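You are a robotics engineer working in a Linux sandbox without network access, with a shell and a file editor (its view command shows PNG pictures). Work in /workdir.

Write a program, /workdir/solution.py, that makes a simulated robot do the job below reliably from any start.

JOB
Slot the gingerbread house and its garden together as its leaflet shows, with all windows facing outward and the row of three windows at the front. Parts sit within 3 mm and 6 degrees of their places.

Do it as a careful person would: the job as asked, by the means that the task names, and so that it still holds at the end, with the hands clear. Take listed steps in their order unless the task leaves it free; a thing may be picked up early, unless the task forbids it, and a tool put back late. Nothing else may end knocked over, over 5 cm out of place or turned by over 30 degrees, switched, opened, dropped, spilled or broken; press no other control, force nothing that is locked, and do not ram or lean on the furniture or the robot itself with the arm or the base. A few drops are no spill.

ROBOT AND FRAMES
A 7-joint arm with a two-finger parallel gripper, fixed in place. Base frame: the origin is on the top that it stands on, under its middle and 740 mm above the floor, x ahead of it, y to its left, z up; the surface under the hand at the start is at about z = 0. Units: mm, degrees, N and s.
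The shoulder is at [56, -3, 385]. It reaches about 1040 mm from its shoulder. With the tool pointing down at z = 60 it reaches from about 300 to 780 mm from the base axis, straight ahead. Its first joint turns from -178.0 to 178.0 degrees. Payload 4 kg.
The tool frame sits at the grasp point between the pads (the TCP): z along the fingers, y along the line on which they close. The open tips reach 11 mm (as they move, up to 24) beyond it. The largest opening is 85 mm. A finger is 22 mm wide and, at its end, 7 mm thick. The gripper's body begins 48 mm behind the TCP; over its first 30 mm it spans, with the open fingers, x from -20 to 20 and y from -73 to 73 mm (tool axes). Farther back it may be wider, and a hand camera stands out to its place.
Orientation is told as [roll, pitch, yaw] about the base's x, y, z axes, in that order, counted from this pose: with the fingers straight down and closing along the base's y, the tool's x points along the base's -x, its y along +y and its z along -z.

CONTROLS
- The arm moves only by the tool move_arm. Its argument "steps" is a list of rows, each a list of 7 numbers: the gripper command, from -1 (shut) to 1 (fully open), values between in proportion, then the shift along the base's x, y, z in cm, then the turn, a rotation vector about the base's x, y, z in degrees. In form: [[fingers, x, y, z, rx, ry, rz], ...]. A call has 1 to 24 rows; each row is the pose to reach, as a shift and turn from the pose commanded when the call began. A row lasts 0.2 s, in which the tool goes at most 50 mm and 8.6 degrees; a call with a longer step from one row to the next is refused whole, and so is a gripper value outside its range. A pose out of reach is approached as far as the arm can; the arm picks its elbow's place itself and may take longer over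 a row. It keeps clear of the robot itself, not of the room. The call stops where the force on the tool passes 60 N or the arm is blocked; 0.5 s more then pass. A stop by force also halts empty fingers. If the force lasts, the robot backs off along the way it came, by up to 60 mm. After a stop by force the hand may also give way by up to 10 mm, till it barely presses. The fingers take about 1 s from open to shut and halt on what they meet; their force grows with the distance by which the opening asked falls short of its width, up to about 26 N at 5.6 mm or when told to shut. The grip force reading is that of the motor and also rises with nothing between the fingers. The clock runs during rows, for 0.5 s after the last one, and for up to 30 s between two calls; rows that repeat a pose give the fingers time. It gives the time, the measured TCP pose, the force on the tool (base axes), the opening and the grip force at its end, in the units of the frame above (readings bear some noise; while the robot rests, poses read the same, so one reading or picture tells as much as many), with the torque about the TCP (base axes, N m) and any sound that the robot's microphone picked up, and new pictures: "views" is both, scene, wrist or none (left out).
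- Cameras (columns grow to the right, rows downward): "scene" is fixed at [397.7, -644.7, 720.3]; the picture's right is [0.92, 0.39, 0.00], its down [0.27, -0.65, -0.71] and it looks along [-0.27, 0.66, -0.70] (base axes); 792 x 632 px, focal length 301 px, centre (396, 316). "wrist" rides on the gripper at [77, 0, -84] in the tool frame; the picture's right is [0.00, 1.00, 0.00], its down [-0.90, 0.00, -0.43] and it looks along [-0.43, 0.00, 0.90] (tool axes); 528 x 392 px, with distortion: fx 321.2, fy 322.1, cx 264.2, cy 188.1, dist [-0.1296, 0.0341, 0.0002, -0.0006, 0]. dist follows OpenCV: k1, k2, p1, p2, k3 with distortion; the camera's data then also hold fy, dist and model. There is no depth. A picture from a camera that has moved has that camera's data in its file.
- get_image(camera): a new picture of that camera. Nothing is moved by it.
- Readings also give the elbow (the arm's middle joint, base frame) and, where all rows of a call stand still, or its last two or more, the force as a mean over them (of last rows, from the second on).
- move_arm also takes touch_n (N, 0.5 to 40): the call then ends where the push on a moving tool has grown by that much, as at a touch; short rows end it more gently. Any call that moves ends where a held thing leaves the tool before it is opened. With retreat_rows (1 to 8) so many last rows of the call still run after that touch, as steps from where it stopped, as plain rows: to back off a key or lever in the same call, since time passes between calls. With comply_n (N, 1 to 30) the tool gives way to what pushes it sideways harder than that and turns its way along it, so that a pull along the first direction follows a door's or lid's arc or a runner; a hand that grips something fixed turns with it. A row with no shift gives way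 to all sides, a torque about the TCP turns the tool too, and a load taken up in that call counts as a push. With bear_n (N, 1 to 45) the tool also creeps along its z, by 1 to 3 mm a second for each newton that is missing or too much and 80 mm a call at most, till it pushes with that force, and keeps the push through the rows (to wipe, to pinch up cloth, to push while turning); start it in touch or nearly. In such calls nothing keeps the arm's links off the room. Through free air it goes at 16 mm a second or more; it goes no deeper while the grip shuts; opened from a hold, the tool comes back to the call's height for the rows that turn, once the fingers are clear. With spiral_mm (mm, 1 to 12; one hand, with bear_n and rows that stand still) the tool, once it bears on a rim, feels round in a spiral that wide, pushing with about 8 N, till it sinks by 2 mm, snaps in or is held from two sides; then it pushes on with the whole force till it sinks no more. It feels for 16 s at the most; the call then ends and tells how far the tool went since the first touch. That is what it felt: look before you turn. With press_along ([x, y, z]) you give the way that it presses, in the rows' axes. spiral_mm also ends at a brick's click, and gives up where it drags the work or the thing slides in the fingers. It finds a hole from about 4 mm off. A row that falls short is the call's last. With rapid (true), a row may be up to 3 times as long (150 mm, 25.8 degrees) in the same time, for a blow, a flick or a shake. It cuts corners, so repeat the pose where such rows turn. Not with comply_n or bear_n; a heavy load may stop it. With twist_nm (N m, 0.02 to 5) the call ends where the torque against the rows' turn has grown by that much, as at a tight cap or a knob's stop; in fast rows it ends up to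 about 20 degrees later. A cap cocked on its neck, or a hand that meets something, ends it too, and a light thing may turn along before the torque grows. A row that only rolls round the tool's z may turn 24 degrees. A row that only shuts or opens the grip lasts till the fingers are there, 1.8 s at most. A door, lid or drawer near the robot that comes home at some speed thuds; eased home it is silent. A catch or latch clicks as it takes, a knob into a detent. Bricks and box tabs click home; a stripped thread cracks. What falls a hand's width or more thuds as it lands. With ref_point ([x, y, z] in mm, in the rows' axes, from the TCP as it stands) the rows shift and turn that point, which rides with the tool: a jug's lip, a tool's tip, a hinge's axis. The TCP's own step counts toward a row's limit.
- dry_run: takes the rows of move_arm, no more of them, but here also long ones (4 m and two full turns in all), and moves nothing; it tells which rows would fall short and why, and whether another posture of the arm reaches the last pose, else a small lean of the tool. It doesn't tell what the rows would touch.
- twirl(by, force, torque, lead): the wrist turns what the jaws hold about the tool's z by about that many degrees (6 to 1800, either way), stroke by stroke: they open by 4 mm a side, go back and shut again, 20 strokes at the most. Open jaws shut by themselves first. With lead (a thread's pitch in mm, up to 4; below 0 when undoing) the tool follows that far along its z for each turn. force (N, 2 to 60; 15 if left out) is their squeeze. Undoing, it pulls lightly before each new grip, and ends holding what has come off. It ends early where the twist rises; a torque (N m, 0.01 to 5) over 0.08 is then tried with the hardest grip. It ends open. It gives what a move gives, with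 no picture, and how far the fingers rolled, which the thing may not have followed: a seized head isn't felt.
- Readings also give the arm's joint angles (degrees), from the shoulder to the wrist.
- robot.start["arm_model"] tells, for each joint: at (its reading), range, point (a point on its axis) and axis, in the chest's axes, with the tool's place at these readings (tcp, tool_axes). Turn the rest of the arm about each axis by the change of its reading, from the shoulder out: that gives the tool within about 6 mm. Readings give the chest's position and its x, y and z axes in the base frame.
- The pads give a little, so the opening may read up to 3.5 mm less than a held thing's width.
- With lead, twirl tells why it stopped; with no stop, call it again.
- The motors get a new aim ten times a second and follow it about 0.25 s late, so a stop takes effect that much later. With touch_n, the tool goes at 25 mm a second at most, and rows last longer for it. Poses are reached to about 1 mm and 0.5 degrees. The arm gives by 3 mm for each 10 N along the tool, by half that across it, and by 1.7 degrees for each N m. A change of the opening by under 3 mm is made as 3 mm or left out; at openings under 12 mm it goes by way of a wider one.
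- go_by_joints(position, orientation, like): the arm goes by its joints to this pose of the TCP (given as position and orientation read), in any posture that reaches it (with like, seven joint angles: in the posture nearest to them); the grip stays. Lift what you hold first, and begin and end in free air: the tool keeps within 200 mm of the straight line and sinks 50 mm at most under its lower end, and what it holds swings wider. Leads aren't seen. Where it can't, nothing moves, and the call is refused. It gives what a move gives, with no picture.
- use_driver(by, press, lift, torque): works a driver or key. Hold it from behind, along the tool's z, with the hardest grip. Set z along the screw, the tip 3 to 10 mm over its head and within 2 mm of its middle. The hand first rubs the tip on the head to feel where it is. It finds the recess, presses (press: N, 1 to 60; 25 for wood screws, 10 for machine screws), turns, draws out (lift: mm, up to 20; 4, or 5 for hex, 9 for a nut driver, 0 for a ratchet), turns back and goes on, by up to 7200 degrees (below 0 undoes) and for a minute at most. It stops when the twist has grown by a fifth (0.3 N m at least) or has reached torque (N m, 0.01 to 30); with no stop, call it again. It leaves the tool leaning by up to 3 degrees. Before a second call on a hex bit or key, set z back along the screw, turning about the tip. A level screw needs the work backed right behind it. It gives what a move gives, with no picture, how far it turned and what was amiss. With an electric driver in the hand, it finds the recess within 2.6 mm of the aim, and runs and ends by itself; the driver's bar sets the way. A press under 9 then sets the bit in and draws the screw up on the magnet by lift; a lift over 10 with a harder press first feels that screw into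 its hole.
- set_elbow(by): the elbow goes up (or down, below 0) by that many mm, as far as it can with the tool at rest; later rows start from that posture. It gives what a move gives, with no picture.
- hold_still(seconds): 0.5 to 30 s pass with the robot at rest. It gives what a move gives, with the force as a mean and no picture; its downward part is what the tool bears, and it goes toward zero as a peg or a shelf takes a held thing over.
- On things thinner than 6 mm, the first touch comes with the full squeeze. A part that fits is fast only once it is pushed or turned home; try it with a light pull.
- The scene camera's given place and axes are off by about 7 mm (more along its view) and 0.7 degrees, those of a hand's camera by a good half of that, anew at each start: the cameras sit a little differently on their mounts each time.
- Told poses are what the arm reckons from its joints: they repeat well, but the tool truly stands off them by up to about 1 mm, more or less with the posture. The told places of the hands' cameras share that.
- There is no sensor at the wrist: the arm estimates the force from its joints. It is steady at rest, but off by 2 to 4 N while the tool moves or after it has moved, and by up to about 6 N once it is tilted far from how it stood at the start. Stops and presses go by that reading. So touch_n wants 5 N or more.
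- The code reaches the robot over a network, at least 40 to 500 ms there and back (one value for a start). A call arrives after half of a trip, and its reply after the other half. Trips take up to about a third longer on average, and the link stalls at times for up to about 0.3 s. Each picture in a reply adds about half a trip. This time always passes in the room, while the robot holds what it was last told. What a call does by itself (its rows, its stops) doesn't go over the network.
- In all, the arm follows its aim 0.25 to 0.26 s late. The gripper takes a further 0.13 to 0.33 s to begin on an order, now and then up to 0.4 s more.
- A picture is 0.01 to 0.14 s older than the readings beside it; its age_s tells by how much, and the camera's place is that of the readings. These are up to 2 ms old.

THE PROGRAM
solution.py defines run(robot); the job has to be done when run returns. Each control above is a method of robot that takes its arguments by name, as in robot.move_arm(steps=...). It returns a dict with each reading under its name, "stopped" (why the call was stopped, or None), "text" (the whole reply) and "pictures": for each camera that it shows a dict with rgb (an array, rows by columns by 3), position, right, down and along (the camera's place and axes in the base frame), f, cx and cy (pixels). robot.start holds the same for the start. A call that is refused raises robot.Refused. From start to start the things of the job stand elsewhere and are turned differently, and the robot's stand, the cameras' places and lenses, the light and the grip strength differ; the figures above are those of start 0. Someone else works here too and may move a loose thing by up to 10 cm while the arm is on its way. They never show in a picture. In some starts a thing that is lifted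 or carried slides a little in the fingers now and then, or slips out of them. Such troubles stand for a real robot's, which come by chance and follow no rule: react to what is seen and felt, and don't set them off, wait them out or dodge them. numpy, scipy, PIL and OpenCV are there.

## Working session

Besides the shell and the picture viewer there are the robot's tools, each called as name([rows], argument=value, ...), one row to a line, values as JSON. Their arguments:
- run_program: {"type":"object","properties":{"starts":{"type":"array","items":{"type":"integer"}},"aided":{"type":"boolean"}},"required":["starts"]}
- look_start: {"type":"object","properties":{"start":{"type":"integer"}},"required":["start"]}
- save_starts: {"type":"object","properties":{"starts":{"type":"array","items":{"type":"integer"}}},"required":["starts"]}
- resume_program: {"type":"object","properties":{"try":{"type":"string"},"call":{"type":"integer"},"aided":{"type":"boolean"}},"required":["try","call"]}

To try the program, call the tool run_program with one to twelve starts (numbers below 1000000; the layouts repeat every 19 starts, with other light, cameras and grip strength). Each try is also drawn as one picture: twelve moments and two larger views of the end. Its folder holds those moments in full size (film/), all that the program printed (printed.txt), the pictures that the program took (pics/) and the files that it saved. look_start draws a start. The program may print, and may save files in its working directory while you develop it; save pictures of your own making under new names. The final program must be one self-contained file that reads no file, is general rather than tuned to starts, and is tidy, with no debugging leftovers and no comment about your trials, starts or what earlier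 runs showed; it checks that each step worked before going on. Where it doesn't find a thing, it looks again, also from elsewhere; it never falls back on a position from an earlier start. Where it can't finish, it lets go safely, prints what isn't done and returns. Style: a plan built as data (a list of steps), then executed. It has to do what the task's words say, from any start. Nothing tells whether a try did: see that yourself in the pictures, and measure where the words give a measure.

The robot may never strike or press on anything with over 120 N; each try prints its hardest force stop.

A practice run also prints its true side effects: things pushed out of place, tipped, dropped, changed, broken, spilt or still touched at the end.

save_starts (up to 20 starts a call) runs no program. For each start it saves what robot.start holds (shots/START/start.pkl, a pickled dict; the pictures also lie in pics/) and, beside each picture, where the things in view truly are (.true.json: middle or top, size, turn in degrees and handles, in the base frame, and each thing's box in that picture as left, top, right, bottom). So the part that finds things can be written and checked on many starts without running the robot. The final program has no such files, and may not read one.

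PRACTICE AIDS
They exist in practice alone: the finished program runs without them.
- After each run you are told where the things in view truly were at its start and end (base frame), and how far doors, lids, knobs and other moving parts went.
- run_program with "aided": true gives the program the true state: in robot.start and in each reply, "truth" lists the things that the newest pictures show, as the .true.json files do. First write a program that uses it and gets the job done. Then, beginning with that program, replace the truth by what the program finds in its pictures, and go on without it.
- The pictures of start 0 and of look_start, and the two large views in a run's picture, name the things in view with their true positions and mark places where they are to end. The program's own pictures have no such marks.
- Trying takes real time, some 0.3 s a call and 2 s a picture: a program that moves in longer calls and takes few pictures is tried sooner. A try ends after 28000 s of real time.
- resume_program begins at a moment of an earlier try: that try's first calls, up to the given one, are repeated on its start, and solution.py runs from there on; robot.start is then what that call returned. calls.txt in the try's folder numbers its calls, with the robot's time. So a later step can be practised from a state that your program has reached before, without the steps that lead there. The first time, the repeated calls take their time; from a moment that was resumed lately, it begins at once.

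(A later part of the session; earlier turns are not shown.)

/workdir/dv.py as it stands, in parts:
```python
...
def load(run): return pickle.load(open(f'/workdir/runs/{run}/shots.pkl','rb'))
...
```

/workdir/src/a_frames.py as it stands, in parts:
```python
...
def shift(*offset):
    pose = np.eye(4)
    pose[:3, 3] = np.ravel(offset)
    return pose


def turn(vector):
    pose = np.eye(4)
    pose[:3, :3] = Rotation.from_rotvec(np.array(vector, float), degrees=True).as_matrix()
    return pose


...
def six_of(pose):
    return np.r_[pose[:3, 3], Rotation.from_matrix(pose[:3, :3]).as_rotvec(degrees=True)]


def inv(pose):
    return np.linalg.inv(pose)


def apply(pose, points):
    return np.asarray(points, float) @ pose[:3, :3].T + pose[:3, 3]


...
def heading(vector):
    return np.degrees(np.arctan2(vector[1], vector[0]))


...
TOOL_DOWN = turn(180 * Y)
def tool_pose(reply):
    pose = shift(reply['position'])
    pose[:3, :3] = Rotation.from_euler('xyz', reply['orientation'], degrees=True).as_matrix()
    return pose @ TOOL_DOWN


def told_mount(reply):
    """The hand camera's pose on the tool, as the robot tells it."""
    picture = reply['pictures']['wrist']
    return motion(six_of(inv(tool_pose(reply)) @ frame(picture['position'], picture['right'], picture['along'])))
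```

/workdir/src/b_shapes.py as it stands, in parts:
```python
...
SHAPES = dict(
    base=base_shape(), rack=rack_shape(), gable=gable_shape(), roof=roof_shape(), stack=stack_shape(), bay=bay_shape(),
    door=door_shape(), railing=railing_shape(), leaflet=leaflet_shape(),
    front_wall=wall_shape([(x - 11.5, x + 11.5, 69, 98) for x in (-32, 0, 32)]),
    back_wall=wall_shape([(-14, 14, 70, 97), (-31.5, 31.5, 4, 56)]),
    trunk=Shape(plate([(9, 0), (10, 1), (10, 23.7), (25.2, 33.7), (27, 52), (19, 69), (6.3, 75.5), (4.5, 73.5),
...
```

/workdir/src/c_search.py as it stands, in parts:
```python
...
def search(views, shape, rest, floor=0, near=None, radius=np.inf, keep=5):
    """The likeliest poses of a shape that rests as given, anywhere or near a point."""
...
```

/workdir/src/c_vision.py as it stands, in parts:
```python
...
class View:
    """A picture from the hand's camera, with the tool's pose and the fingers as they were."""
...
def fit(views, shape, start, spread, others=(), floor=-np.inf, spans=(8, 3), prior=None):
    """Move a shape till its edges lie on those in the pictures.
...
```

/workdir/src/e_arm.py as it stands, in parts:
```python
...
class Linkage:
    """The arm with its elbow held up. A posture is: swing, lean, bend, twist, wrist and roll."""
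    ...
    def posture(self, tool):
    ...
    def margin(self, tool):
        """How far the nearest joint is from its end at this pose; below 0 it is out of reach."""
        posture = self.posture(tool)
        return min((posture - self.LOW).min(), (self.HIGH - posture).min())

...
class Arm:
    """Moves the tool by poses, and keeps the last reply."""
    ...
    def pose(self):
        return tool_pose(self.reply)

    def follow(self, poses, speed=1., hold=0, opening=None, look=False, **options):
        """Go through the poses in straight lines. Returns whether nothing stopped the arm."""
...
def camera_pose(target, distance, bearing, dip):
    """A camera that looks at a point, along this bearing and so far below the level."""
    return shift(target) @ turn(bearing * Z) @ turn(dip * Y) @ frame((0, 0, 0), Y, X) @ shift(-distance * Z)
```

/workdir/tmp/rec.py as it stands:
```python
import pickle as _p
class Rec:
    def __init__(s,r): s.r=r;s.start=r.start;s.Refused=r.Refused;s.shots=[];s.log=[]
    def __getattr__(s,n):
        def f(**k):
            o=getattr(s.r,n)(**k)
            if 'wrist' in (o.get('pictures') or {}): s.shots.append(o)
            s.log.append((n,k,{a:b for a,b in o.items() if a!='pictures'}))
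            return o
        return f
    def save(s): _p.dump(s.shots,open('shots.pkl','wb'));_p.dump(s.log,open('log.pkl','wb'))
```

run_program(starts=[0,3,4,7,10,13,16,18], aided=true)

```text
start 0: the program ran to its end; ended at 93 s after 28 calls; force stops 0; side effects: none; picture: runs/014_start0/film.png
truly, at the start (base frame, mm): gingerbread base middle [384.0, -123.0, 12.0], turned 44.0 degrees; gingerbread gable middle [13.0, -300.0, 95.0], turned 27.0 degrees; gingerbread gable middle [151.0, -228.0, 95.0], turned 27.0 degrees; gingerbread front wall middle [55.0, -386.0, 60.0], turned 27.0 degrees; gingerbread back wall middle [197.0, -312.0, 60.0], turned 27.0 degrees; gingerbread roof middle [552.0, -7.0, 14.0], turned -54.0 degrees; chimney stack middle [751.0, 129.0, 15.0], turned 139.0 degrees; wafer chimney pot middle [609.0, 102.0, 15.0], turned -84.0 degrees; biscuit railing middle [113.0, -541.0, 24.0], turned 27.0 degrees; gingerbread roof middle [489.0, 133.0, 14.0], turned 45.0 degrees; chimney stack middle [754.0, 59.0, 15.0], turned -146.0 degrees; wafer chimney pot middle [699.0, -38.0, 15.0], turned -79.0 degrees; biscuit railing middle [202.0, -495.0, 24.0], turned 27.0 degrees; iced biscuit door middle [291.0, -449.0, 39.0], turned 27.0 degrees; gingerbread bay window middle [822.0, 19.0, 28.0], turned -15.0 degrees; tree trunk biscuit middle [118.0, -454.0, 43.0], turned 27.0 degrees
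truly, at the end (base frame, mm): gingerbread base middle [384.0, -123.0, 12.0], turned 44.0 degrees; gingerbread gable middle [13.0, -300.0, 95.0], turned 27.0 degrees; gingerbread gable middle [151.0, -228.0, 95.0], turned 27.0 degrees; gingerbread front wall middle [55.0, -386.0, 60.0], turned 27.0 degrees; gingerbread back wall middle [197.0, -312.0, 60.0], turned 27.0 degrees; gingerbread roof middle [552.0, -7.0, 14.0], turned -54.0 degrees; chimney stack middle [751.0, 129.0, 15.0], turned 139.0 degrees; wafer chimney pot middle [609.0, 102.0, 15.0], turned -84.0 degrees; biscuit railing middle [113.0, -541.0, 24.0], turned 27.0 degrees; gingerbread roof middle [489.0, 133.0, 14.0], turned 45.0 degrees; chimney stack middle [754.0, 59.0, 15.0], turned -146.0 degrees; wafer chimney pot middle [699.0, -38.0, 15.0], turned -79.0 degrees; biscuit railing middle [202.0, -495.0, 24.0], turned 27.0 degrees; iced biscuit door middle [291.0, -449.0, 39.0], turned 27.0 degrees; gingerbread bay window middle [822.0, 19.0, 28.0], turned -15.0 degrees; tree trunk biscuit middle [118.0, -454.0, 43.0], turned 27.0 degrees
skip 180 90
1 0.71

start 3: the program ran to its end; ended at 102 s after 31 calls; force stops 0; side effects: none; picture: runs/014_start3/film.png
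truly, at the start (base frame, mm): gingerbread base middle [177.0, 387.0, 12.0], turned 134.0 degrees; gingerbread gable middle [397.0, -13.0, 95.0], turned 145.0 degrees; gingerbread gable middle [269.0, 77.0, 95.0], turned 145.0 degrees; gingerbread front wall middle [453.0, 63.0, 60.0], turned 145.0 degrees; gingerbread back wall middle [323.0, 156.0, 60.0], turned 145.0 degrees; gingerbread roof middle [-17.0, 635.0, 14.0], turned 48.0 degrees; chimney stack middle [50.0, 506.0, 15.0], turned 27.0 degrees; wafer chimney pot middle [48.0, 752.0, 15.0], turned 22.0 degrees; biscuit railing middle [565.0, 186.0, 24.0], turned 145.0 degrees; gingerbread roof middle [-88.0, 454.0, 14.0], turned 133.0 degrees; chimney stack middle [342.0, 462.0, 15.0], turned 10.0 degrees; wafer chimney pot middle [-22.0, 730.0, 15.0], turned 98.0 degrees; biscuit railing middle [483.0, 244.0, 24.0], turned 145.0 degrees; iced biscuit door middle [402.0, 302.0, 39.0], turned 145.0 degrees; gingerbread bay window middle [-67.0, 751.0, 28.0], turned 28.0 degrees; tree trunk biscuit middle [485.0, 151.0, 43.0], turned 145.0 degrees
truly, at the end (base frame, mm): gingerbread base middle [177.0, 387.0, 12.0], turned 134.0 degrees; gingerbread gable middle [397.0, -13.0, 95.0], turned 145.0 degrees; gingerbread gable middle [269.0, 77.0, 95.0], turned 145.0 degrees; gingerbread front wall middle [453.0, 63.0, 60.0], turned 145.0 degrees; gingerbread back wall middle [323.0, 156.0, 60.0], turned 145.0 degrees; gingerbread roof middle [-17.0, 635.0, 14.0], turned 48.0 degrees; chimney stack middle [50.0, 506.0, 15.0], turned 27.0 degrees; wafer chimney pot middle [48.0, 752.0, 15.0], turned 22.0 degrees; biscuit railing middle [565.0, 186.0, 24.0], turned 145.0 degrees; gingerbread roof middle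 [-88.0, 454.0, 14.0], turned 133.0 degrees; chimney stack middle [342.0, 462.0, 15.0], turned 10.0 degrees; wafer chimney pot middle [-22.0, 730.0, 15.0], turned 98.0 degrees; biscuit railing middle [483.0, 244.0, 24.0], turned 145.0 degrees; iced biscuit door middle [402.0, 302.0, 39.0], turned 145.0 degrees; gingerbread bay window middle [-67.0, 751.0, 28.0], turned 28.0 degrees; tree trunk biscuit middle [485.0, 151.0, 43.0], turned 145.0 degrees
notok [167.7   7.2 113.8  -2.2  33.7   4.3] [ 108.9   54.1 -107.6  112.6   74.    80.6  -69.1]
skip 180 90
2 0.77

start 4: the program ran to its end; ended at 94 s after 28 calls; force stops 0; side effects: none; picture: runs/014_start4/film.png
truly, at the start (base frame, mm): gingerbread base middle [392.0, -131.0, 12.0], turned 45.0 degrees; gingerbread gable middle [8.0, -287.0, 95.0], turned 31.0 degrees; gingerbread gable middle [143.0, -207.0, 95.0], turned 31.0 degrees; gingerbread front wall middle [55.0, -369.0, 60.0], turned 31.0 degrees; gingerbread back wall middle [193.0, -288.0, 60.0], turned 31.0 degrees; gingerbread roof middle [577.0, -56.0, 14.0], turned -43.0 degrees; chimney stack middle [767.0, -8.0, 15.0], turned -157.0 degrees; wafer chimney pot middle [725.0, 165.0, 15.0], turned -77.0 degrees; biscuit railing middle [123.0, -521.0, 24.0], turned 31.0 degrees; gingerbread roof middle [492.0, 130.0, 14.0], turned 29.0 degrees; chimney stack middle [661.0, 13.0, 15.0], turned 134.0 degrees; wafer chimney pot middle [562.0, 332.0, 15.0], turned 119.0 degrees; biscuit railing middle [208.0, -470.0, 24.0], turned 31.0 degrees; iced biscuit door middle [294.0, -419.0, 39.0], turned 31.0 degrees; gingerbread bay window middle [605.0, 45.0, 28.0], turned 89.0 degrees; tree trunk biscuit middle [123.0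, -434.0, 43.0], turned 31.0 degrees
truly, at the end (base frame, mm): gingerbread base middle [392.0, -131.0, 12.0], turned 45.0 degrees; gingerbread gable middle [8.0, -287.0, 95.0], turned 31.0 degrees; gingerbread gable middle [143.0, -207.0, 95.0], turned 31.0 degrees; gingerbread front wall middle [55.0, -369.0, 60.0], turned 31.0 degrees; gingerbread back wall middle [193.0, -288.0, 60.0], turned 31.0 degrees; gingerbread roof middle [577.0, -56.0, 14.0], turned -43.0 degrees; chimney stack middle [767.0, -8.0, 15.0], turned -157.0 degrees; wafer chimney pot middle [725.0, 165.0, 15.0], turned -77.0 degrees; biscuit railing middle [123.0, -521.0, 24.0], turned 31.0 degrees; gingerbread roof middle [492.0, 130.0, 14.0], turned 29.0 degrees; chimney stack middle [661.0, 13.0, 15.0], turned 134.0 degrees; biscuit railing middle [208.0, -470.0, 24.0], turned 31.0 degrees; iced biscuit door middle [294.0, -419.0, 39.0], turned 31.0 degrees; gingerbread bay window middle [605.0, 45.0, 28.0], turned 89.0 degrees; tree trunk biscuit middle [123.0, -434.0, 43.0], turned 31.0 degrees; tree crown biscuit middle [217.0, -378.0, 34.0], turned 31.0 degrees
skip 180 90
2 0.8

start 7: the program ran to its end; ended at 101 s after 31 calls; force stops 0; side effects: none; picture: runs/014_start7/film.png
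truly, at the start (base frame, mm): gingerbread base middle [124.0, 378.0, 12.0], turned 138.0 degrees; gingerbread gable middle [336.0, 43.0, 95.0], turned 135.0 degrees; gingerbread gable middle [226.0, 154.0, 95.0], turned 135.0 degrees; gingerbread front wall middle [405.0, 109.0, 60.0], turned 135.0 degrees; gingerbread back wall middle [292.0, 222.0, 60.0], turned 135.0 degrees; gingerbread roof middle [-52.0, 570.0, 14.0], turned 135.0 degrees; chimney stack middle [326.0, 421.0, 15.0], turned -63.0 degrees; wafer chimney pot middle [-10.0, 666.0, 15.0], turned -108.0 degrees; biscuit railing middle [536.0, 211.0, 24.0], turned 135.0 degrees; gingerbread roof middle [-130.0, 494.0, 14.0], turned 136.0 degrees; chimney stack middle [-149.0, 704.0, 15.0], turned 122.0 degrees; wafer chimney pot middle [-219.0, 582.0, 15.0], turned -121.0 degrees; biscuit railing middle [466.0, 282.0, 24.0], turned 135.0 degrees; iced biscuit door middle [395.0, 353.0, 39.0], turned 135.0 degrees; gingerbread bay window middle [-6.0, 744.0, 28.0], turned 112.0 degrees; tree trunk biscuit middle [451.0, 190.0, 43.0], turned 135.0 degrees
truly, at the end (base frame, mm): gingerbread base middle [124.0, 378.0, 12.0], turned 138.0 degrees; gingerbread gable middle [336.0, 43.0, 95.0], turned 135.0 degrees; gingerbread gable middle [226.0, 154.0, 95.0], turned 135.0 degrees; gingerbread front wall middle [405.0, 109.0, 60.0], turned 135.0 degrees; gingerbread back wall middle [292.0, 222.0, 60.0], turned 135.0 degrees; gingerbread roof middle [-52.0, 570.0, 14.0], turned 135.0 degrees; chimney stack middle [326.0, 421.0, 15.0], turned -63.0 degrees; wafer chimney pot middle [-10.0, 666.0, 15.0], turned -108.0 degrees; biscuit railing middle [536.0, 211.0, 24.0], turned 135.0 degrees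; gingerbread roof middle [-130.0, 494.0, 14.0], turned 136.0 degrees; chimney stack middle [-149.0, 704.0, 15.0], turned 122.0 degrees; wafer chimney pot middle [-219.0, 582.0, 15.0], turned -121.0 degrees; biscuit railing middle [466.0, 282.0, 24.0], turned 135.0 degrees; iced biscuit door middle [395.0, 353.0, 39.0], turned 135.0 degrees; gingerbread bay window middle [-6.0, 744.0, 28.0], turned 112.0 degrees; tree trunk biscuit middle [451.0, 190.0, 43.0], turned 135.0 degrees
notok [141.2   5.3 116.1  -6.7  33.6  13.2] [ 59.6  36.5 -98.5 116.8  62.3  61.9 -67.9]
notok [174.3   7.3 113.8  -1.4  33.5   2.5] [ 108.9   53.7 -107.7  113.6   74.    79.8  -69.6]
notok [138.9  46.3  59.5  -2.5  48.8   5.4] [109.7  51.  -93.6  99.   72.7  73.2 -58.6]
skip 180 90
2 0.88

start 10: the program ran to its end; ended at 104 s after 29 calls; force stops 0; side effects: none; picture: runs/014_start10/film.png
truly, at the start (base frame, mm): gingerbread base middle [398.0, 271.0, 12.0], turned 98.0 degrees; gingerbread gable middle [257.0, -132.0, 95.0], turned 86.0 degrees; gingerbread gable middle [269.0, 23.0, 95.0], turned 86.0 degrees; gingerbread front wall middle [351.0, -141.0, 60.0], turned 86.0 degrees; gingerbread back wall middle [363.0, 18.0, 60.0], turned 86.0 degrees; gingerbread roof middle [480.0, 620.0, 14.0], turned -94.0 degrees; chimney stack middle [542.0, 471.0, 15.0], turned 65.0 degrees; wafer chimney pot middle [511.0, 737.0, 15.0], turned -79.0 degrees; biscuit railing middle [514.0, -174.0, 24.0], turned 86.0 degrees; gingerbread roof middle [241.0, 551.0, 14.0], turned 94.0 degrees; chimney stack middle [570.0, 683.0, 15.0], turned -96.0 degrees; wafer chimney pot middle [558.0, 598.0, 15.0], turned -38.0 degrees; biscuit railing middle [522.0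, -74.0, 24.0], turned 86.0 degrees; iced biscuit door middle [530.0, 25.0, 39.0], turned 86.0 degrees; gingerbread bay window middle [404.0, 500.0, 28.0], turned 114.0 degrees; tree trunk biscuit middle [443.0, -123.0, 43.0], turned 86.0 degrees
truly, at the end (base frame, mm): gingerbread base middle [398.0, 271.0, 12.0], turned 98.0 degrees; gingerbread gable middle [257.0, -132.0, 95.0], turned 86.0 degrees; gingerbread gable middle [269.0, 23.0, 95.0], turned 86.0 degrees; gingerbread front wall middle [351.0, -141.0, 60.0], turned 86.0 degrees; gingerbread back wall middle [363.0, 18.0, 60.0], turned 86.0 degrees; gingerbread roof middle [480.0, 620.0, 14.0], turned -94.0 degrees; chimney stack middle [542.0, 471.0, 15.0], turned 65.0 degrees; wafer chimney pot middle [511.0, 737.0, 15.0], turned -79.0 degrees; biscuit railing middle [514.0, -174.0, 24.0], turned 86.0 degrees; gingerbread roof middle [241.0, 551.0, 14.0], turned 94.0 degrees; chimney stack middle [570.0, 683.0, 15.0], turned -96.0 degrees; wafer chimney pot middle [558.0, 598.0, 15.0], turned -38.0 degrees; biscuit railing middle [522.0, -74.0, 24.0], turned 86.0 degrees; iced biscuit door middle [530.0, 25.0, 39.0], turned 86.0 degrees; gingerbread bay window middle [404.0, 500.0, 28.0], turned 114.0 degrees; tree trunk biscuit middle [443.0, -123.0, 43.0], turned 86.0 degrees
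skip 180 90
1 0.86

start 13: the program ran to its end; ended at 92 s after 28 calls; force stops 0; side effects: none; picture: runs/014_start13/film.png
truly, at the start (base frame, mm): gingerbread base middle [365.0, -127.0, 12.0], turned 37.0 degrees; gingerbread gable middle [-13.0, -335.0, 95.0], turned 40.0 degrees; gingerbread gable middle [106.0, -234.0, 95.0], turned 40.0 degrees; gingerbread front wall middle [47.0, -409.0, 60.0], turned 40.0 degrees; gingerbread back wall middle [169.0, -306.0, 60.0], turned 40.0 degrees; gingerbread roof middle [590.0, 6.0, 14.0], turned 73.0 degrees; chimney stack middle [798.0, 61.0, 15.0], turned 143.0 degrees; wafer chimney pot middle [573.0, 161.0, 15.0], turned -51.0 degrees; biscuit railing middle [138.0, -548.0, 24.0], turned 40.0 degrees; gingerbread roof middle [460.0, 141.0, 14.0], turned 45.0 degrees; chimney stack middle [556.0, -228.0, 15.0], turned 129.0 degrees; wafer chimney pot middle [616.0, 148.0, 15.0], turned -153.0 degrees; biscuit railing middle [214.0, -483.0, 24.0], turned 40.0 degrees; iced biscuit door middle [291.0, -418.0, 39.0], turned 40.0 degrees; gingerbread bay window middle [697.0, -53.0, 28.0], turned -60.0 degrees; tree trunk biscuit middle [124.0, -462.0, 43.0], turned 40.0 degrees
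truly, at the end (base frame, mm): gingerbread base middle [365.0, -127.0, 12.0], turned 37.0 degrees; gingerbread gable middle [-13.0, -335.0, 95.0], turned 40.0 degrees; gingerbread gable middle [106.0, -234.0, 95.0], turned 40.0 degrees; gingerbread front wall middle [47.0, -409.0, 60.0], turned 40.0 degrees; gingerbread back wall middle [169.0, -306.0, 60.0], turned 40.0 degrees; gingerbread roof middle [590.0, 6.0, 14.0], turned 73.0 degrees; chimney stack middle [798.0, 61.0, 15.0], turned 143.0 degrees; wafer chimney pot middle [573.0, 161.0, 15.0], turned -51.0 degrees; biscuit railing middle [138.0, -548.0, 24.0], turned 40.0 degrees; gingerbread roof middle [460.0, 141.0, 14.0], turned 45.0 degrees; chimney stack middle [556.0, -228.0, 15.0], turned 129.0 degrees; wafer chimney pot middle [616.0, 148.0, 15.0], turned -153.0 degrees; biscuit railing middle [214.0, -483.0, 24.0], turned 40.0 degrees; iced biscuit door middle [291.0, -418.0, 39.0], turned 40.0 degrees; gingerbread bay window middle [697.0, -53.0, 28.0], turned -60.0 degrees; tree trunk biscuit middle [124.0, -462.0, 43.0], turned 40.0 degrees
skip 180 90
2 0.89

start 16: the program crashed; ended at 3 s after 1 calls; force stops 0; side effects: none; picture: runs/014_start16/film.png
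truly, at the start (base frame, mm): gingerbread base middle [468.0, -78.0, 12.0], turned 44.0 degrees; gingerbread gable middle [73.0, -286.0, 95.0], turned 47.0 degrees; gingerbread gable middle [180.0, -172.0, 95.0], turned 47.0 degrees; gingerbread front wall middle [142.0, -352.0, 60.0], turned 47.0 degrees; gingerbread back wall middle [251.0, -235.0, 60.0], turned 47.0 degrees; gingerbread roof middle [544.0, 137.0, 14.0], turned -40.0 degrees; chimney stack middle [606.0, -173.0, 15.0], turned -48.0 degrees; wafer chimney pot middle [658.0, -137.0, 15.0], turned -106.0 degrees; biscuit railing middle [249.0, -479.0, 24.0], turned 47.0 degrees; gingerbread roof middle [701.0, 158.0, 14.0], turned -44.0 degrees; chimney stack middle [879.0, 140.0, 15.0], turned -40.0 degrees; wafer chimney pot middle [637.0, 329.0, 15.0], turned 174.0 degrees; biscuit railing middle [317.0, -406.0, 24.0], turned 47.0 degrees; iced biscuit door middle [385.0, -333.0, 39.0], turned 47.0 degrees; gingerbread bay window middle [771.0, 284.0, 28.0], turned -13.0 degrees; tree trunk biscuit middle [225.0, -395.0, 43.0], turned 47.0 degrees
truly, at the end (base frame, mm): gingerbread base middle [468.0, -78.0, 12.0], turned 44.0 degrees; gingerbread gable middle [73.0, -286.0, 95.0], turned 47.0 degrees; gingerbread gable middle [180.0, -172.0, 95.0], turned 47.0 degrees; gingerbread front wall middle [142.0, -352.0, 60.0], turned 47.0 degrees; gingerbread back wall middle [251.0, -235.0, 60.0], turned 47.0 degrees; gingerbread roof middle [544.0, 137.0, 14.0], turned -40.0 degrees; chimney stack middle [606.0, -173.0, 15.0], turned -48.0 degrees; wafer chimney pot middle [658.0, -137.0, 15.0], turned -106.0 degrees; biscuit railing middle [249.0, -479.0, 24.0], turned 47.0 degrees;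 gingerbread roof middle [701.0, 158.0, 14.0], turned -44.0 degrees; chimney stack middle [879.0, 140.0, 15.0], turned -40.0 degrees; wafer chimney pot middle [637.0, 329.0, 15.0], turned 174.0 degrees; biscuit railing middle [317.0, -406.0, 24.0], turned 47.0 degrees; iced biscuit door middle [385.0, -333.0, 39.0], turned 47.0 degrees; gingerbread bay window middle [771.0, 284.0, 28.0], turned -13.0 degrees; tree trunk biscuit middle [225.0, -395.0, 43.0], turned 47.0 degrees
Traceback (most recent call last):
  File "solution.py", line 736, in run
    v=go(ring(430,470,az0+40*k),350)
  File "solution.py", line 730, in go
    ok=a.follow([up]+L.sweep(up,T2)+[T],hold=2,look=True);j=a.reply['joint angles'];v=View(a.reply,mount)
                                                                                      ~~~~^^^^^^^^^^^^^^^
  File "solution.py", line 377, in __init__
    picture = reply['pictures']['wrist']
              ~~~~~~~~~~~~~~~~~^^^^^^^^^
KeyError: 'wrist'

start 18: the program crashed; ended at 36 s after 14 calls; force stops 0; side effects: none; picture: runs/014_start18/film.png
truly, at the start (base frame, mm): gingerbread base middle [191.0, 332.0, 12.0], turned 134.0 degrees; gingerbread gable middle [439.0, -85.0, 95.0], turned 143.0 degrees; gingerbread gable middle [315.0, 9.0, 95.0], turned 143.0 degrees; gingerbread front wall middle [498.0, -10.0, 60.0], turned 143.0 degrees; gingerbread back wall middle [371.0, 86.0, 60.0], turned 143.0 degrees; gingerbread roof middle [75.0, 591.0, 14.0], turned 139.0 degrees; chimney stack middle [322.0, 458.0, 15.0], turned -6.0 degrees; wafer chimney pot middle [-41.0, 639.0, 15.0], turned -2.0 degrees; biscuit railing middle [614.0, 109.0, 24.0], turned 143.0 degrees; gingerbread roof middle [-70.0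, 443.0, 14.0], turned 143.0 degrees; chimney stack middle [171.0, 641.0, 15.0], turned 39.0 degrees; wafer chimney pot middle [-43.0, 539.0, 15.0], turned -59.0 degrees; biscuit railing middle [534.0, 170.0, 24.0], turned 143.0 degrees; iced biscuit door middle [454.0, 230.0, 39.0], turned 143.0 degrees; gingerbread bay window middle [-18.0, 712.0, 28.0], turned 143.0 degrees; tree trunk biscuit middle [533.0, 77.0, 43.0], turned 143.0 degrees
truly, at the end (base frame, mm): gingerbread base middle [191.0, 332.0, 12.0], turned 134.0 degrees; gingerbread gable middle [439.0, -85.0, 95.0], turned 143.0 degrees; gingerbread gable middle [315.0, 9.0, 95.0], turned 143.0 degrees; gingerbread front wall middle [498.0, -10.0, 60.0], turned 143.0 degrees; gingerbread back wall middle [371.0, 86.0, 60.0], turned 143.0 degrees; gingerbread roof middle [75.0, 591.0, 14.0], turned 139.0 degrees; chimney stack middle [322.0, 458.0, 15.0], turned -6.0 degrees; wafer chimney pot middle [-41.0, 639.0, 15.0], turned -2.0 degrees; biscuit railing middle [614.0, 109.0, 24.0], turned 143.0 degrees; gingerbread roof middle [-70.0, 443.0, 14.0], turned 143.0 degrees; chimney stack middle [171.0, 641.0, 15.0], turned 39.0 degrees; wafer chimney pot middle [-43.0, 539.0, 15.0], turned -59.0 degrees; biscuit railing middle [534.0, 170.0, 24.0], turned 143.0 degrees; iced biscuit door middle [454.0, 230.0, 39.0], turned 143.0 degrees; gingerbread bay window middle [-18.0, 712.0, 28.0], turned 143.0 degrees; tree trunk biscuit middle [533.0, 77.0, 43.0], turned 143.0 degrees
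notok [130.    4.1 117.5  -7.8  33.5  15.5] [174.6  -2.8  69.4 122.7  15.5  34.4 -23.9]
notok [163.6   7.  114.2  -2.8  33.4   5.5] [175.3  -2.3  68.4 122.6  13.9  34.1 -21.9]
notok [126.8  44.8  62.4  -2.8  47.4   6.2] [175.3  -2.4  68.4 122.6  13.9  34.1 -21.9]
notok [102.9  41.5  69.   -3.6  44.2   7.9] [175.3  -2.4  68.4 122.6  13.9  34.1 -21.9]
notok [78.  38.1 75.6 -3.9 41.   8.3] [175.2  -1.6  69.  122.4  12.7  34.  -20.9]
notok [52.9 35.2 81.  -3.3 38.4  6.9] [175.2  -1.7  69.  122.4  12.7  34.  -20.9]
Traceback (most recent call last):
  File "solution.py", line 742, in run
    for d in (62,37,12,-12,-37,-62): go(ring(730,420,az+d),300)
                                     ~~^^^^^^^^^^^^^^^^^^^^^^^^
  File "solution.py", line 730, in go
    ok=a.follow([up]+L.sweep(up,T2)+[T],hold=2,look=True);j=a.reply['joint angles'];v=View(a.reply,mount)
                                                                                      ~~~~^^^^^^^^^^^^^^^
  File "solution.py", line 377, in __init__
    picture = reply['pictures']['wrist']
              ~~~~~~~~~~~~~~~~~^^^^^^^^^
KeyError: 'wrist'
```

```bash
cd /workdir; cut -c1-300 runs/014_start16/calls.txt; cut -c1-200 runs/014_start18/calls.txt; python - <<'E'
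exec(open('dv.py').read())
for s in (16,18):
    st=pickle.load(open(f'shots/{s}/start.pkl','rb'));print(st['position'],st['orientation'],st['joint angles'],Linkage(st).posture(tool_pose(st)))
for s in (0,7):
  st=pickle.load(open(f'shots/{s}/start.pkl','rb'));L=Linkage(st)
  for n,k,o in pickle.load(open(f'runs/014_start{s}/log.pkl','rb')): print(n,len(k.get('steps',[])),o['time_s'],np.array(o['joint angles']).round(),L.posture(tool_pose(o)).round(),round(o['elbow'][2]),o['text'].split('\n')[0][:90] if 'reach' in o['text'] or n!='move_arm' else '')
E
```

```text
1 2.8 s move_arm
1 4.6 s move_arm
2 5.9 s move_arm
3 10.9 s move_arm
4 12.6 s set_elbow
5 15.5 s move_arm
6 18.6 s move_arm
7 22.4 s move_arm
8 28.1 s move_arm
9 29.4 s move_arm
10 30.8 s move_arm
11 32.1 s move_arm
12 33.5 s move_arm
13 34.8 s move_arm
14 36.2 s move_arm
[558.0, -4.6, 319.1] [0.0, 0.0, 0.0] [-34.5, 45.9, -66.5, 81.6, 42.0, 79.5, 147.3] [ -0.54  29.67  83.16   0.    67.17 179.46]
[366.9, 385.4, 343.0] [0.0, 0.0, 0.1] [47.1, 28.1, -6.6, 81.5, 3.2, 70.6, 126.0] [  51.49   27.79   81.66   -0.     70.55 -128.61]
move_arm 20 4.6 [-70.  -5.  -4. 126. -11.  34.  21.] [-65.  -5. 127.  10.  34. -19.] 804 
move_arm 2 5.6 [-70.  -5.  -4. 126. -10.  34.  20.] [-65.  -5. 127.   9.  34. -18.] 804 
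move_arm 20 10.9 [-106.    3.   24.  118.  -12.   34.   21.] [-129.    4.  118.    9.   34.  -17.] 805 
move_arm 14 14.6 [-83.  -2.   8. 123. -10.  34.  20.] [-91.  -1. 123.  10.  34. -20.] 805 
move_arm 15 18.4 [-65.  -7. -15. 128. -13.  34.  21.] [-48.  -7. 128.   8.  34. -16.] 802 
move_arm 11 22.6 [-10.  -9. -10. 129.  -4.  34.   5.] [  3.  -9. 130.  -0.  34.   1.] 800 
move_arm 11 25.6 [ 10.  -7. -37. 127.  -4.  34.  -3.] [ 52.  -6. 128.  -7.  34.  16.] 802 
move_arm 15 29.4 [ 31.   2. -64. 121.  12.  34. -21.] [ 95.  -1. 122. -10.  34.  20.] 806 
move_arm 17 33.6 [ 29.  40. -35.  81.  37.  44. -31.] [49. 35. 82. -3. 38.  7.] 711 
set_elbow 0 35.4 [ 39.  36. -16.  81.  19.  40. -18.] [49. 35. 82. -3. 38.  7.] 726 time_s: 35.4
move_arm 12 38.4 [ 14.  34. -12.  85.  13.  37. -12.] [21. 33. 85. -1. 36.  3.] 735 
move_arm 12 41.6 [-11.  33.  -7.  86.   6.  36.  -4.] [-7. 33. 86.  1. 36. -2.] 738 
move_arm 12 44.9 [-35.  34.  -3.  84.  -0.  37.   4.] [-33.  33.  84.   3.  37.  -5.] 735 
move_arm 12 48.1 [-60.  36.   1.  79.  -5.  40.   8.] [-60.  36.  79.   3.  39.  -7.] 725 
move_arm 12 51.3 [-82.  39.   7.  74. -11.  43.  13.] [-86.  39.  73.   4.  42.  -8.] 711 
move_arm 20 56.2 [-41.  31.   2. 111. -18.  48. -42.] [-42.  31. 111.  16.  48.  43.] 745 
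move_arm 3 57.5 [-42.  35.   1. 112. -19.  42. -40.] [-42.  35. 112.  18.  42.  41.] 729 
move_arm 20 62.3 [ -12.   19.   14.  126.   -7.   37. -146.] [-23.  19. 126.  -0.  36. 155.] 783 
move_arm 3 63.5 [ -14.   24.   13.  129.  -11.   28. -143.] [-23.  24. 128.  -0.  28. 155.] 767 
move_arm 20 68.4 [-32.  18.  -3. 108.  -6.  64. -21.] [-30.  18. 108.   7.  64.  20.] 785 
move_arm 20 73.0 [-64.  34. -40.  95.   2.  74. 120.] [ -38.   28.   96.   16.   76. -139.] 736 
move_arm 6 74.8 [-62.  46. -37. 101.   9.  57. 126.] [ -38.   40.  102.   18.   59. -153.] 677 
set_elbow 0 76.7 [-46.  41. -12. 102. -11.  58. 145.] [ -38.   40.  102.   18.   59. -153.] 704 time_s: 76.7
move_arm 20 81.4 [  3.  34.   2. 114.  18.  40.  46.] [  2.  34. 114. -19.  40. -44.] 732 
move_arm 1 82.2 [  3.  34.   2. 114.  18.  40.  46.] [  2.  34. 114. -20.  40. -44.] 733 
move_arm 20 87.0 [ 19.  26.  28. 101.   6.  68. -61.] [ -1.  25. 100. -16.  71.  73.] 762 
move_arm 14 90.4 [  26.   45.   44.  106.  -11.   55. -118.] [ -1.  39. 105. -21.  57. 151.] 678 
set_elbow 0 92.5 [   9.   39.   16.  105.   10.   55. -140.] [ -2.  39. 105. -21.  57. 151.] 709 time_s: 92.5
move_arm 20 4.6 [-33.  -6. -41. 124.  -7.  38.  29.] [ 14.  -6. 125.  -3.  38. -17.] 803 
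move_arm 6 6.4 [-38. -12. -41. 129. -18.  35.  18.] [ 14.  -9. 130.  -3.  34.   5.] 796 
move_arm 11 9.8 [-18. -14. -65. 125. -22.  36.  16.] [ 63.  -5. 127. -10.  34.  19.] 792 
set_elbow 0 11.3 [ -8.  -9. -60. 125. -12.  34.   5.] [ 63.  -5. 127. -10.  34.  19.] 799 time_s: 11.3
move_arm 17 15.8 [-45.  -8.  -9. 129.  -9.  34.  16.] [-35.  -8. 129.   6.  33. -12.] 801 
move_arm 11 18.9 [-25. -10. -34. 129. -12.  35.  12.] [ 17.  -9. 130.  -3.  34.   6.] 798 
move_arm 11 21.8 [ -8. -10. -62. 125. -14.  34.   7.] [ 65.  -5. 127.  -9.  34.  19.] 798 
move_arm 14 26.8 [ 52.   4. -56. 120.  16.  35. -25.] [106.   1. 121. -10.  34.  20.] 805 
move_arm 14 31.5 [ 60.  36. -98. 117.  62.  62. -68.] [125.   3. 118.  -8.  34.  16.] 727 time_s: 31.5
set_elbow 0 32.6 [ 59.  37. -98. 117.  62.  62. -68.] [125.   3. 118.  -8.  34.  16.] 726 time_s: 32.6
move_arm 18 36.2 [ 109.   54. -108.  114.   74.   80.  -70.] [164.   6. 115.  -3.  33.   6.] 639 time_s: 36.2
set_elbow 0 37.3 [ 109.   54. -108.  114.   74.   80.  -70.] [164.   6. 115.  -3.  33.   5.] 639 time_s: 37.3
move_arm 18 39.8 [110.  51. -94.  99.  73.  73. -59.] [158.  17. 101.  -3.  37.   5.] 654 time_s: 39.8
set_elbow 0 41.0 [109.  47. -89.  99.  69.  68. -57.] [158.  17. 101.  -3.  37.   6.] 678 time_s: 41.0
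move_arm 17 45.8 [ 89.  62. -74.  64.  74.  70. -42.] [115.  43.  65.  -4.  46.   8.] 590 
set_elbow 0 48.9 [108.  44. -16.  65.  19.  47. -17.] [115.  43.  66.  -4.  46.   8.] 686 time_s: 48.9
move_arm 12 51.9 [ 85.  40. -11.  72.  15.  43. -16.] [91. 40. 73. -4. 42.  9.] 706 
move_arm 12 55.0 [ 62.  37.  -7.  78.  10.  40. -13.] [66. 37. 78. -4. 40.  8.] 721 
move_arm 12 58.2 [38. 34. -3. 83.  5. 37. -8.] [40. 34. 83. -3. 37.  6.] 733 
move_arm 12 61.4 [13. 33.  2. 86. -2. 36.  0.] [12. 33. 86. -1. 36.  2.] 739 
move_arm 20 66.3 [ 56.  35.  -5. 111. -16.  41. -54.] [ 60.  35. 111.  20.  42.  51.] 729 
move_arm 2 67.3 [ 56.  35.  -5. 111. -16.  41. -54.] [ 60.  35. 111.  20.  42.  51.] 729 
move_arm 20 72.1 [  82.   26.    3.  122.   -2.   32. -166.] [ 80.  26. 122.  -0.  32. 168.] 762 
move_arm 2 73.1 [  82.   26.    3.  123.   -2.   32. -166.] [ 80.  26. 123.  -0.  32. 168.] 763 
move_arm 20 77.9 [ 55.  22. -23. 104.  -0.  63. -43.] [ 72.  20. 105.   9.  64.  34.] 775 
move_arm 20 82.5 [ 27.  45. -63.  93.  17.  73.  87.] [  63.   29.   95.   19.   74. -123.] 688 
move_arm 7 84.4 [ 28.  57. -60.  99.  28.  60.  99.] [  62.   40.  101.   23.   59. -146.] 618 
set_elbow 0 87.0 [ 52.  41. -15. 100. -12.  56. 136.] [  62.   40.  101.   23.   59. -146.] 702 time_s: 87.0
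move_arm 20 92.5 [ 90.  40. -15. 103.  27.  51.  31.] [100.  38. 103. -16.  48. -41.] 710 
move_arm 20 97.2 [ 98.  31.   1.  89.  14.  77. -86.] [ 97.  31.  89. -14.  77.  86.] 745 
move_arm 13 100.4 [ 100.   43.    7.   94.   12.   65. -149.] [ 96.  43.  93. -16.  66. 153.] 692 
```

```bash
cd /workdir; cat > tmp/ex8.py <<'E'
def run(robot):
    robot=Rec(robot);a=Arm(robot);L=a.linkage;mount=told_mount(robot.start)
    np.set_printoptions(precision=1,suppress=True,linewidth=200)
    def go(C,z=0):
        T=C@inv(mount);p=L.posture(T)
        if L.margin(T)<0: print('skip',p);return
        like=[p[0],p[1],0,p[2],-p[3],p[4],-p[5]];t=a.reply['time_s'];j0=np.array(a.reply['joint angles'])
        try: a.reply=robot.go_by_joints(position=T[:3,3].tolist(),orientation=Rotation.from_matrix((T@inv(TOOL_DOWN))[:3,:3]).as_euler('xyz',degrees=True).tolist(),like=like)
        except robot.Refused as e: print('refused',e,j0,np.array(like));return
        j=np.array(a.reply['joint angles'])
        if VERB: print(round(a.reply['time_s']-t,1),round(abs(j-j0).max()),j-like,six_of(inv(T)@a.pose),a.reply['stopped'])
        a.aim=T;a.follow([],hold=1,look=True)
        return View(a.reply,mount)
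    def ring(r,h,az): return camera_pose(apply(turn(az*Z),(r,0,0)),h,az+180,90)
    az0=heading(a.pose[:3,3]);B=None;VERB=abs(az0)<1
    a.follow([shift(0,0,max(0,350-a.pose[2,3]))@a.pose])
    for k in (0,1,-1,2,-2,3):
        v=go(ring(430,470,az0+40*k),350)
        F=[fit([v],SHAPES['base'],g,[9,9,9,1,1,9],spans=(14,7,3)) for g in search([v],SHAPES['base'],np.eye(4),keep=4)]
        f=max(F,key=lambda f:f.quality,default=None)
        if f and f.quality>.5 and f.count>300: B=f.pose;break
    az=heading(B[:3,3]);n=len(robot.shots)
    for d in (-100,-60,-20,20,60,100): go(ring(430,470,az+d),350)
    for d in (62,37,12,-12,-37,-62): go(ring(730,420,az+d),300)
    for bearing,dip in ((120,90),(100,50),(20,65),(-60,90),(-100,50),(60,90)):
        go(camera_pose(apply(B,(0,0,24)),330,az+bearing,dip),300)
    print(n,round(f.quality,2));robot.save()
E
cat src/a_frames.py src/b_shapes.py src/c_vision.py src/c_search.py src/e_arm.py tmp/rec.py tmp/ex8.py > solution.py; python -c "import solution"
```

```text
(no output)
```

run_program(starts=[16,18,9], aided=true)

```text
start 16: the program ran to its end; ended at 114 s after 39 calls; force stops 0; side effects: none; picture: runs/015_start16/film.png
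truly, at the start (base frame, mm): gingerbread base middle [468.0, -78.0, 12.0], turned 44.0 degrees; gingerbread gable middle [73.0, -286.0, 95.0], turned 47.0 degrees; gingerbread gable middle [180.0, -172.0, 95.0], turned 47.0 degrees; gingerbread front wall middle [142.0, -352.0, 60.0], turned 47.0 degrees; gingerbread back wall middle [251.0, -235.0, 60.0], turned 47.0 degrees; gingerbread roof middle [544.0, 137.0, 14.0], turned -40.0 degrees; chimney stack middle [606.0, -173.0, 15.0], turned -48.0 degrees; wafer chimney pot middle [658.0, -137.0, 15.0], turned -106.0 degrees; biscuit railing middle [249.0, -479.0, 24.0], turned 47.0 degrees; gingerbread roof middle [701.0, 158.0, 14.0], turned -44.0 degrees; chimney stack middle [879.0, 140.0, 15.0], turned -40.0 degrees; wafer chimney pot middle [637.0, 329.0, 15.0], turned 174.0 degrees; biscuit railing middle [317.0, -406.0, 24.0], turned 47.0 degrees; iced biscuit door middle [385.0, -333.0, 39.0], turned 47.0 degrees; gingerbread bay window middle [771.0, 284.0, 28.0], turned -13.0 degrees; tree trunk biscuit middle [225.0, -395.0, 43.0], turned 47.0 degrees
truly, at the end (base frame, mm): gingerbread base middle [468.0, -78.0, 12.0], turned 44.0 degrees; gingerbread gable middle [73.0, -286.0, 95.0], turned 47.0 degrees; gingerbread gable middle [180.0, -172.0, 95.0], turned 47.0 degrees; gingerbread front wall middle [142.0, -352.0, 60.0], turned 47.0 degrees; gingerbread back wall middle [251.0, -235.0, 60.0], turned 47.0 degrees; gingerbread roof middle [544.0, 137.0, 14.0], turned -40.0 degrees; chimney stack middle [606.0, -173.0, 15.0], turned -48.0 degrees; wafer chimney pot middle [658.0, -137.0, 15.0], turned -106.0 degrees; biscuit railing middle [249.0, -479.0, 24.0], turned 47.0 degrees;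 gingerbread roof middle [701.0, 158.0, 14.0], turned -44.0 degrees; chimney stack middle [879.0, 140.0, 15.0], turned -40.0 degrees; biscuit railing middle [317.0, -406.0, 24.0], turned 47.0 degrees; iced biscuit door middle [385.0, -333.0, 39.0], turned 47.0 degrees; gingerbread bay window middle [771.0, 284.0, 28.0], turned -13.0 degrees; tree trunk biscuit middle [225.0, -395.0, 43.0], turned 47.0 degrees; tree crown biscuit middle [299.0, -315.0, 34.0], turned 47.0 degrees
8.3 147 [-2.7  0.  -2.1  0.  -0.8 -0.1  1.1] [ 0.2  0.2  0.4 -0.2  0.1 -0.1] None
6.7 108 [ 9.3 -0.2 10.3  0.1 -1.6  0.3  2. ] [-0.3  0.2  0.2  0.1 -0.  -0.2] None
2.8 23 [-5.4  0.2 -5.1 -0.3 -0.1  0.2  0.3] [-0.3 -0.7  0.4 -0.1 -0.1 -0.1] None
3.3 51 [ 0.4  0.   0.4 -0.   0.5  0.  -0.7] [-0.2 -0.5  0.2 -0.2 -0.   0.2] None
3.2 50 [-0.7  0.2 -0.5 -0.3 -0.2  0.4  0.5] [ 0.2 -0.5 -0.3 -0.1 -0.2 -0.1] None
3.2 44 [-4.9  0.1 -4.5  0.1 -0.5 -0.4  0.6] [-0.1 -0.3  0.  -0.1  0.3  0. ] None
2.8 27 [-19.2   0.7 -19.3  -0.6   1.    0.1  -0.6] [-0.3 -0.4  0.4 -0.1 -0.  -0.1] None
2.9 41 [-0.9 -0.  -1.3  0.1  1.1 -0.2 -0.6] [-0.2  0.7 -0.   0.   0.1 -0.1] None
2.4 26 [ 0.   0.   0.4 -0.1 -0.6  0.2  0.5] [-0.2  0.2  0.2  0.1 -0.1  0.2] None
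2.5 28 [-0.2 -0.  -0.1 -0.1  0.1  0.3  0.3] [-0.2  0.2  0.  -0.1 -0.1 -0.2] None
2.4 26 [ 0.5 -0.1  1.   0.  -0.9  0.2  1. ] [ 0.1  0.2 -0.6 -0.  -0.  -0.2] None
2.3 28 [ 0.  -0.   0.6  0.  -0.9  0.1  1. ] [-0.1  1.  -0.4  0.   0.1 -0.1] None
2.4 26 [ 0.7  0.1  1.5 -0.2 -1.3  0.4  1. ] [-0.   0.4  0.2 -0.1 -0.1  0. ] None
7.2 122 [-0.3  0.1 -0.2 -0.3 -0.4  0.4  0.7] [-0.1  0.1 -0.4 -0.3 -0.1 -0.1] None
4.5 66 [-0.2 -0.  -0.1  0.1  0.1 -0.1 -0.1] [ 0.3 -0.5  0.2  0.1  0.2  0. ] None
6.4 106 [ 1.7  0.1  2.7 -0.3 -1.7  0.6  2.2] [-0.1 -0.1 -0.4 -0.3  0.3 -0.2] None
16.1 298 [-0.   0.1  0.  -0.2  0.2  0.3 -0.2] [-0.   0.  -0.3  0.2 -0.   0.1] None
5.9 95 [ 0.2  0.2  0.2 -0.2  0.1  0.2  0.2] [ 0.6  0.1 -0.1 -0.  -0.2 -0.3] None
10.7 192 [ 0.5  0.2  1.  -0.4 -0.5  0.2  0.7] [-0.6  0.1 -0.4 -0.1  0.3 -0.2] None
1 0.81

start 18: the program ran to its end; ended at 96 s after 35 calls; force stops 0; side effects: none; picture: runs/015_start18/film.png
truly, at the start (base frame, mm): gingerbread base middle [191.0, 332.0, 12.0], turned 134.0 degrees; gingerbread gable middle [439.0, -85.0, 95.0], turned 143.0 degrees; gingerbread gable middle [315.0, 9.0, 95.0], turned 143.0 degrees; gingerbread front wall middle [498.0, -10.0, 60.0], turned 143.0 degrees; gingerbread back wall middle [371.0, 86.0, 60.0], turned 143.0 degrees; gingerbread roof middle [75.0, 591.0, 14.0], turned 139.0 degrees; chimney stack middle [322.0, 458.0, 15.0], turned -6.0 degrees; wafer chimney pot middle [-41.0, 639.0, 15.0], turned -2.0 degrees; biscuit railing middle [614.0, 109.0, 24.0], turned 143.0 degrees; gingerbread roof middle [-70.0, 443.0, 14.0], turned 143.0 degrees; chimney stack middle [171.0, 641.0, 15.0], turned 39.0 degrees; wafer chimney pot middle [-43.0, 539.0, 15.0], turned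 -59.0 degrees; biscuit railing middle [534.0, 170.0, 24.0], turned 143.0 degrees; iced biscuit door middle [454.0, 230.0, 39.0], turned 143.0 degrees; gingerbread bay window middle [-18.0, 712.0, 28.0], turned 143.0 degrees; tree trunk biscuit middle [533.0, 77.0, 43.0], turned 143.0 degrees
truly, at the end (base frame, mm): gingerbread base middle [191.0, 332.0, 12.0], turned 134.0 degrees; gingerbread gable middle [439.0, -85.0, 95.0], turned 143.0 degrees; gingerbread front wall middle [498.0, -10.0, 60.0], turned 143.0 degrees; gingerbread back wall middle [371.0, 86.0, 60.0], turned 143.0 degrees; gingerbread roof middle [75.0, 591.0, 14.0], turned 139.0 degrees; chimney stack middle [322.0, 458.0, 15.0], turned -6.0 degrees; wafer chimney pot middle [-41.0, 639.0, 15.0], turned -2.0 degrees; biscuit railing middle [614.0, 109.0, 24.0], turned 143.0 degrees; gingerbread roof middle [-70.0, 443.0, 14.0], turned 143.0 degrees; chimney stack middle [171.0, 641.0, 15.0], turned 39.0 degrees; wafer chimney pot middle [-43.0, 539.0, 15.0], turned -59.0 degrees; biscuit railing middle [534.0, 170.0, 24.0], turned 143.0 degrees; iced biscuit door middle [454.0, 230.0, 39.0], turned 143.0 degrees; gingerbread bay window middle [-18.0, 712.0, 28.0], turned 143.0 degrees; tree trunk biscuit middle [533.0, 77.0, 43.0], turned 143.0 degrees; tree crown biscuit middle [445.0, 143.0, 34.0], turned 143.0 degrees
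refused it found no way there; nothing moved [ 78.6  -0.6 -14.4 122.4  10.4  33.9 -20.4] [130.    4.1   0.  117.5   7.8  33.5 -15.5]
refused it found no way there; nothing moved [ 78.6  -0.6 -14.4 122.4  10.4  33.9 -20.4] [163.6   7.    0.  114.2   2.8  33.4  -5.5]
refused it found no way there; nothing moved [ 78.6  -0.6 -14.4 122.4  10.4  33.9 -20.4] [126.8  44.8   0.   62.4   2.8  47.4  -6.2]
refused it found no way there; nothing moved [-1.6 32.6  1.5 85.7 -1.7 36.3  1.8] [  95.9   20.4    0.   122.7   36.5   46.  -123.7]
1 0.89

start 9: the program ran to its end; ended at 113 s after 37 calls; force stops 0; side effects: none; picture: runs/015_start9/film.png
truly, at the start (base frame, mm): gingerbread base middle [381.0, 266.0, 12.0], turned 90.0 degrees; gingerbread gable middle [282.0, -146.0, 95.0], turned 95.0 degrees; gingerbread gable middle [270.0, 10.0, 95.0], turned 95.0 degrees; gingerbread front wall middle [377.0, -140.0, 60.0], turned 95.0 degrees; gingerbread back wall middle [364.0, 19.0, 60.0], turned 95.0 degrees; gingerbread roof middle [357.0, 559.0, 14.0], turned 85.0 degrees; chimney stack middle [542.0, 375.0, 15.0], turned -96.0 degrees; biscuit railing middle [543.0, -147.0, 24.0], turned 95.0 degrees; gingerbread roof middle [209.0, 571.0, 14.0], turned 98.0 degrees; chimney stack middle [545.0, 254.0, 15.0], turned 55.0 degrees; biscuit railing middle [535.0, -48.0, 24.0], turned 95.0 degrees; iced biscuit door middle [527.0, 52.0, 39.0], turned 95.0 degrees; gingerbread bay window middle [442.0, 613.0, 28.0], turned -107.0 degrees; tree trunk biscuit middle [465.0, -108.0, 43.0], turned 95.0 degrees; tree crown biscuit middle [456.0, 1.0, 34.0], turned 95.0 degrees; liquorice lamp post middle [209.0, 697.0, 55.0], turned 97.0 degrees
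truly, at the end (base frame, mm): gingerbread base middle [381.0, 266.0, 12.0], turned 90.0 degrees; gingerbread gable middle [282.0, -146.0, 95.0], turned 95.0 degrees; gingerbread gable middle [270.0, 10.0, 95.0], turned 95.0 degrees; gingerbread front wall middle [377.0, -140.0, 60.0], turned 95.0 degrees; gingerbread back wall middle [364.0, 19.0, 60.0], turned 95.0 degrees; gingerbread roof middle [357.0, 559.0, 14.0], turned 85.0 degrees; chimney stack middle [542.0, 375.0, 15.0], turned -96.0 degrees; wafer chimney pot middle [470.0, 483.0, 15.0], turned 75.0 degrees; biscuit railing middle [543.0, -147.0, 24.0], turned 95.0 degrees; gingerbread roof middle [209.0, 571.0, 14.0], turned 98.0 degrees; chimney stack middle [545.0, 254.0, 15.0], turned 55.0 degrees; biscuit railing middle [535.0, -48.0, 24.0], turned 95.0 degrees; iced biscuit door middle [527.0, 52.0, 39.0], turned 95.0 degrees; gingerbread bay window middle [442.0, 613.0, 28.0], turned -107.0 degrees; tree trunk biscuit middle [465.0, -108.0, 43.0], turned 95.0 degrees; tree crown biscuit middle [456.0, 1.0, 34.0], turned 95.0 degrees
8.6 152 [-2.6  0.  -2.2  0.  -0.5 -0.3  0.6] [ 0.3 -0.1  0.3 -0.2  0.1  0. ] None
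5.1 66 [ 8.6 -0.2  8.3  0.1  1.3  0.2 -1.2] [-0.1  0.1  0.1 -0.2 -0.3 -0. ] None
3.3 36 [-1.8  0.1 -1.5 -0.2 -0.3  0.3  0.6] [ 0.3 -0.5 -0.1 -0.1 -0.2 -0.2] None
3.6 51 [-1.9  0.  -1.6  0.  -0.5  0.   0.9] [-0.4 -0.2  0.  -0.2 -0.1 -0.2] None
3.3 46 [-3.5  0.1 -3.2  0.  -0.4 -0.2  0.8] [ 0.  -0.7 -0.2 -0.   0.1 -0.3] None
refused it found no way there; nothing moved [ 63.6  -4.7  -3.1 126.1   8.5  33.8 -17.6] [107.5   1.    0.  120.7   9.5  33.8 -19.3]
refused it found no way there; nothing moved [ 63.6  -4.7  -3.1 126.1   8.5  33.8 -17.6] [142.9   5.4   0.  115.9   6.   33.7 -12.2]
5.0 57 [ 0.2  0.   0.5  0.3 -0.6 -0.4  0.2] [-0.7 -0.1  0.7  0.   0.1  0.2] None
2.6 25 [-0.1 -0.1  0.2  0.2 -0.6 -0.3  0.4] [ 0.1 -0.1 -0.1  0.2  0.1  0.2] None
2.5 26 [-0.1  0.   0.  -0.1  0.   0.   0.1] [ 0.6 -0.1 -0.4 -0.   0.  -0.1] None
2.5 26 [ 0.3  0.   0.9  0.  -1.6  0.   1.8] [-0.1  0.6  0.1  0.2 -0.1 -0.2] None
2.5 28 [ 0.2 -0.1  0.7 -0.  -1.   0.2  1.1] [-0.4  0.5 -0.4  0.  -0.1 -0. ] None
2.6 28 [-0.3  0.1 -0.1 -0.  -0.3 -0.   0.4] [ 0.3  0.3 -0.   0.2  0.   0.1] None
7.4 120 [ 0.6  0.   1.  -0.3 -1.   0.   1. ] [-0.5 -0.4 -0.5 -0.2 -0.2  0.2] None
4.5 63 [ 0.  -0.1  0.  -0.   0.3 -0.1 -0.1] [ 0.1 -0.3  0.  -0.1  0.2 -0. ] None
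6.9 109 [ 1.5 -0.1  2.1  0.2 -1.1 -0.3  1.3] [ 0.3  0.2  0.4  0.1 -0.1 -0.1] None
16.4 301 [-2.1  0.3 -3.4 -0.3  2.1 -0.3 -1.7] [ 0.3  0.1 -0.1  0.1  0.  -0. ] None
6.3 94 [-0.7  0.1 -0.9 -0.1  0.6  0.1 -0.3] [ 0.2 -0.3  0.4  0.  -0.1 -0.1] None
10.9 191 [ 1.  -0.1  2.   0.1 -1.1 -0.5  1.3] [-0.5 -0.3 -0.1  0.1 -0.2 -0.2] None
1 0.68
```

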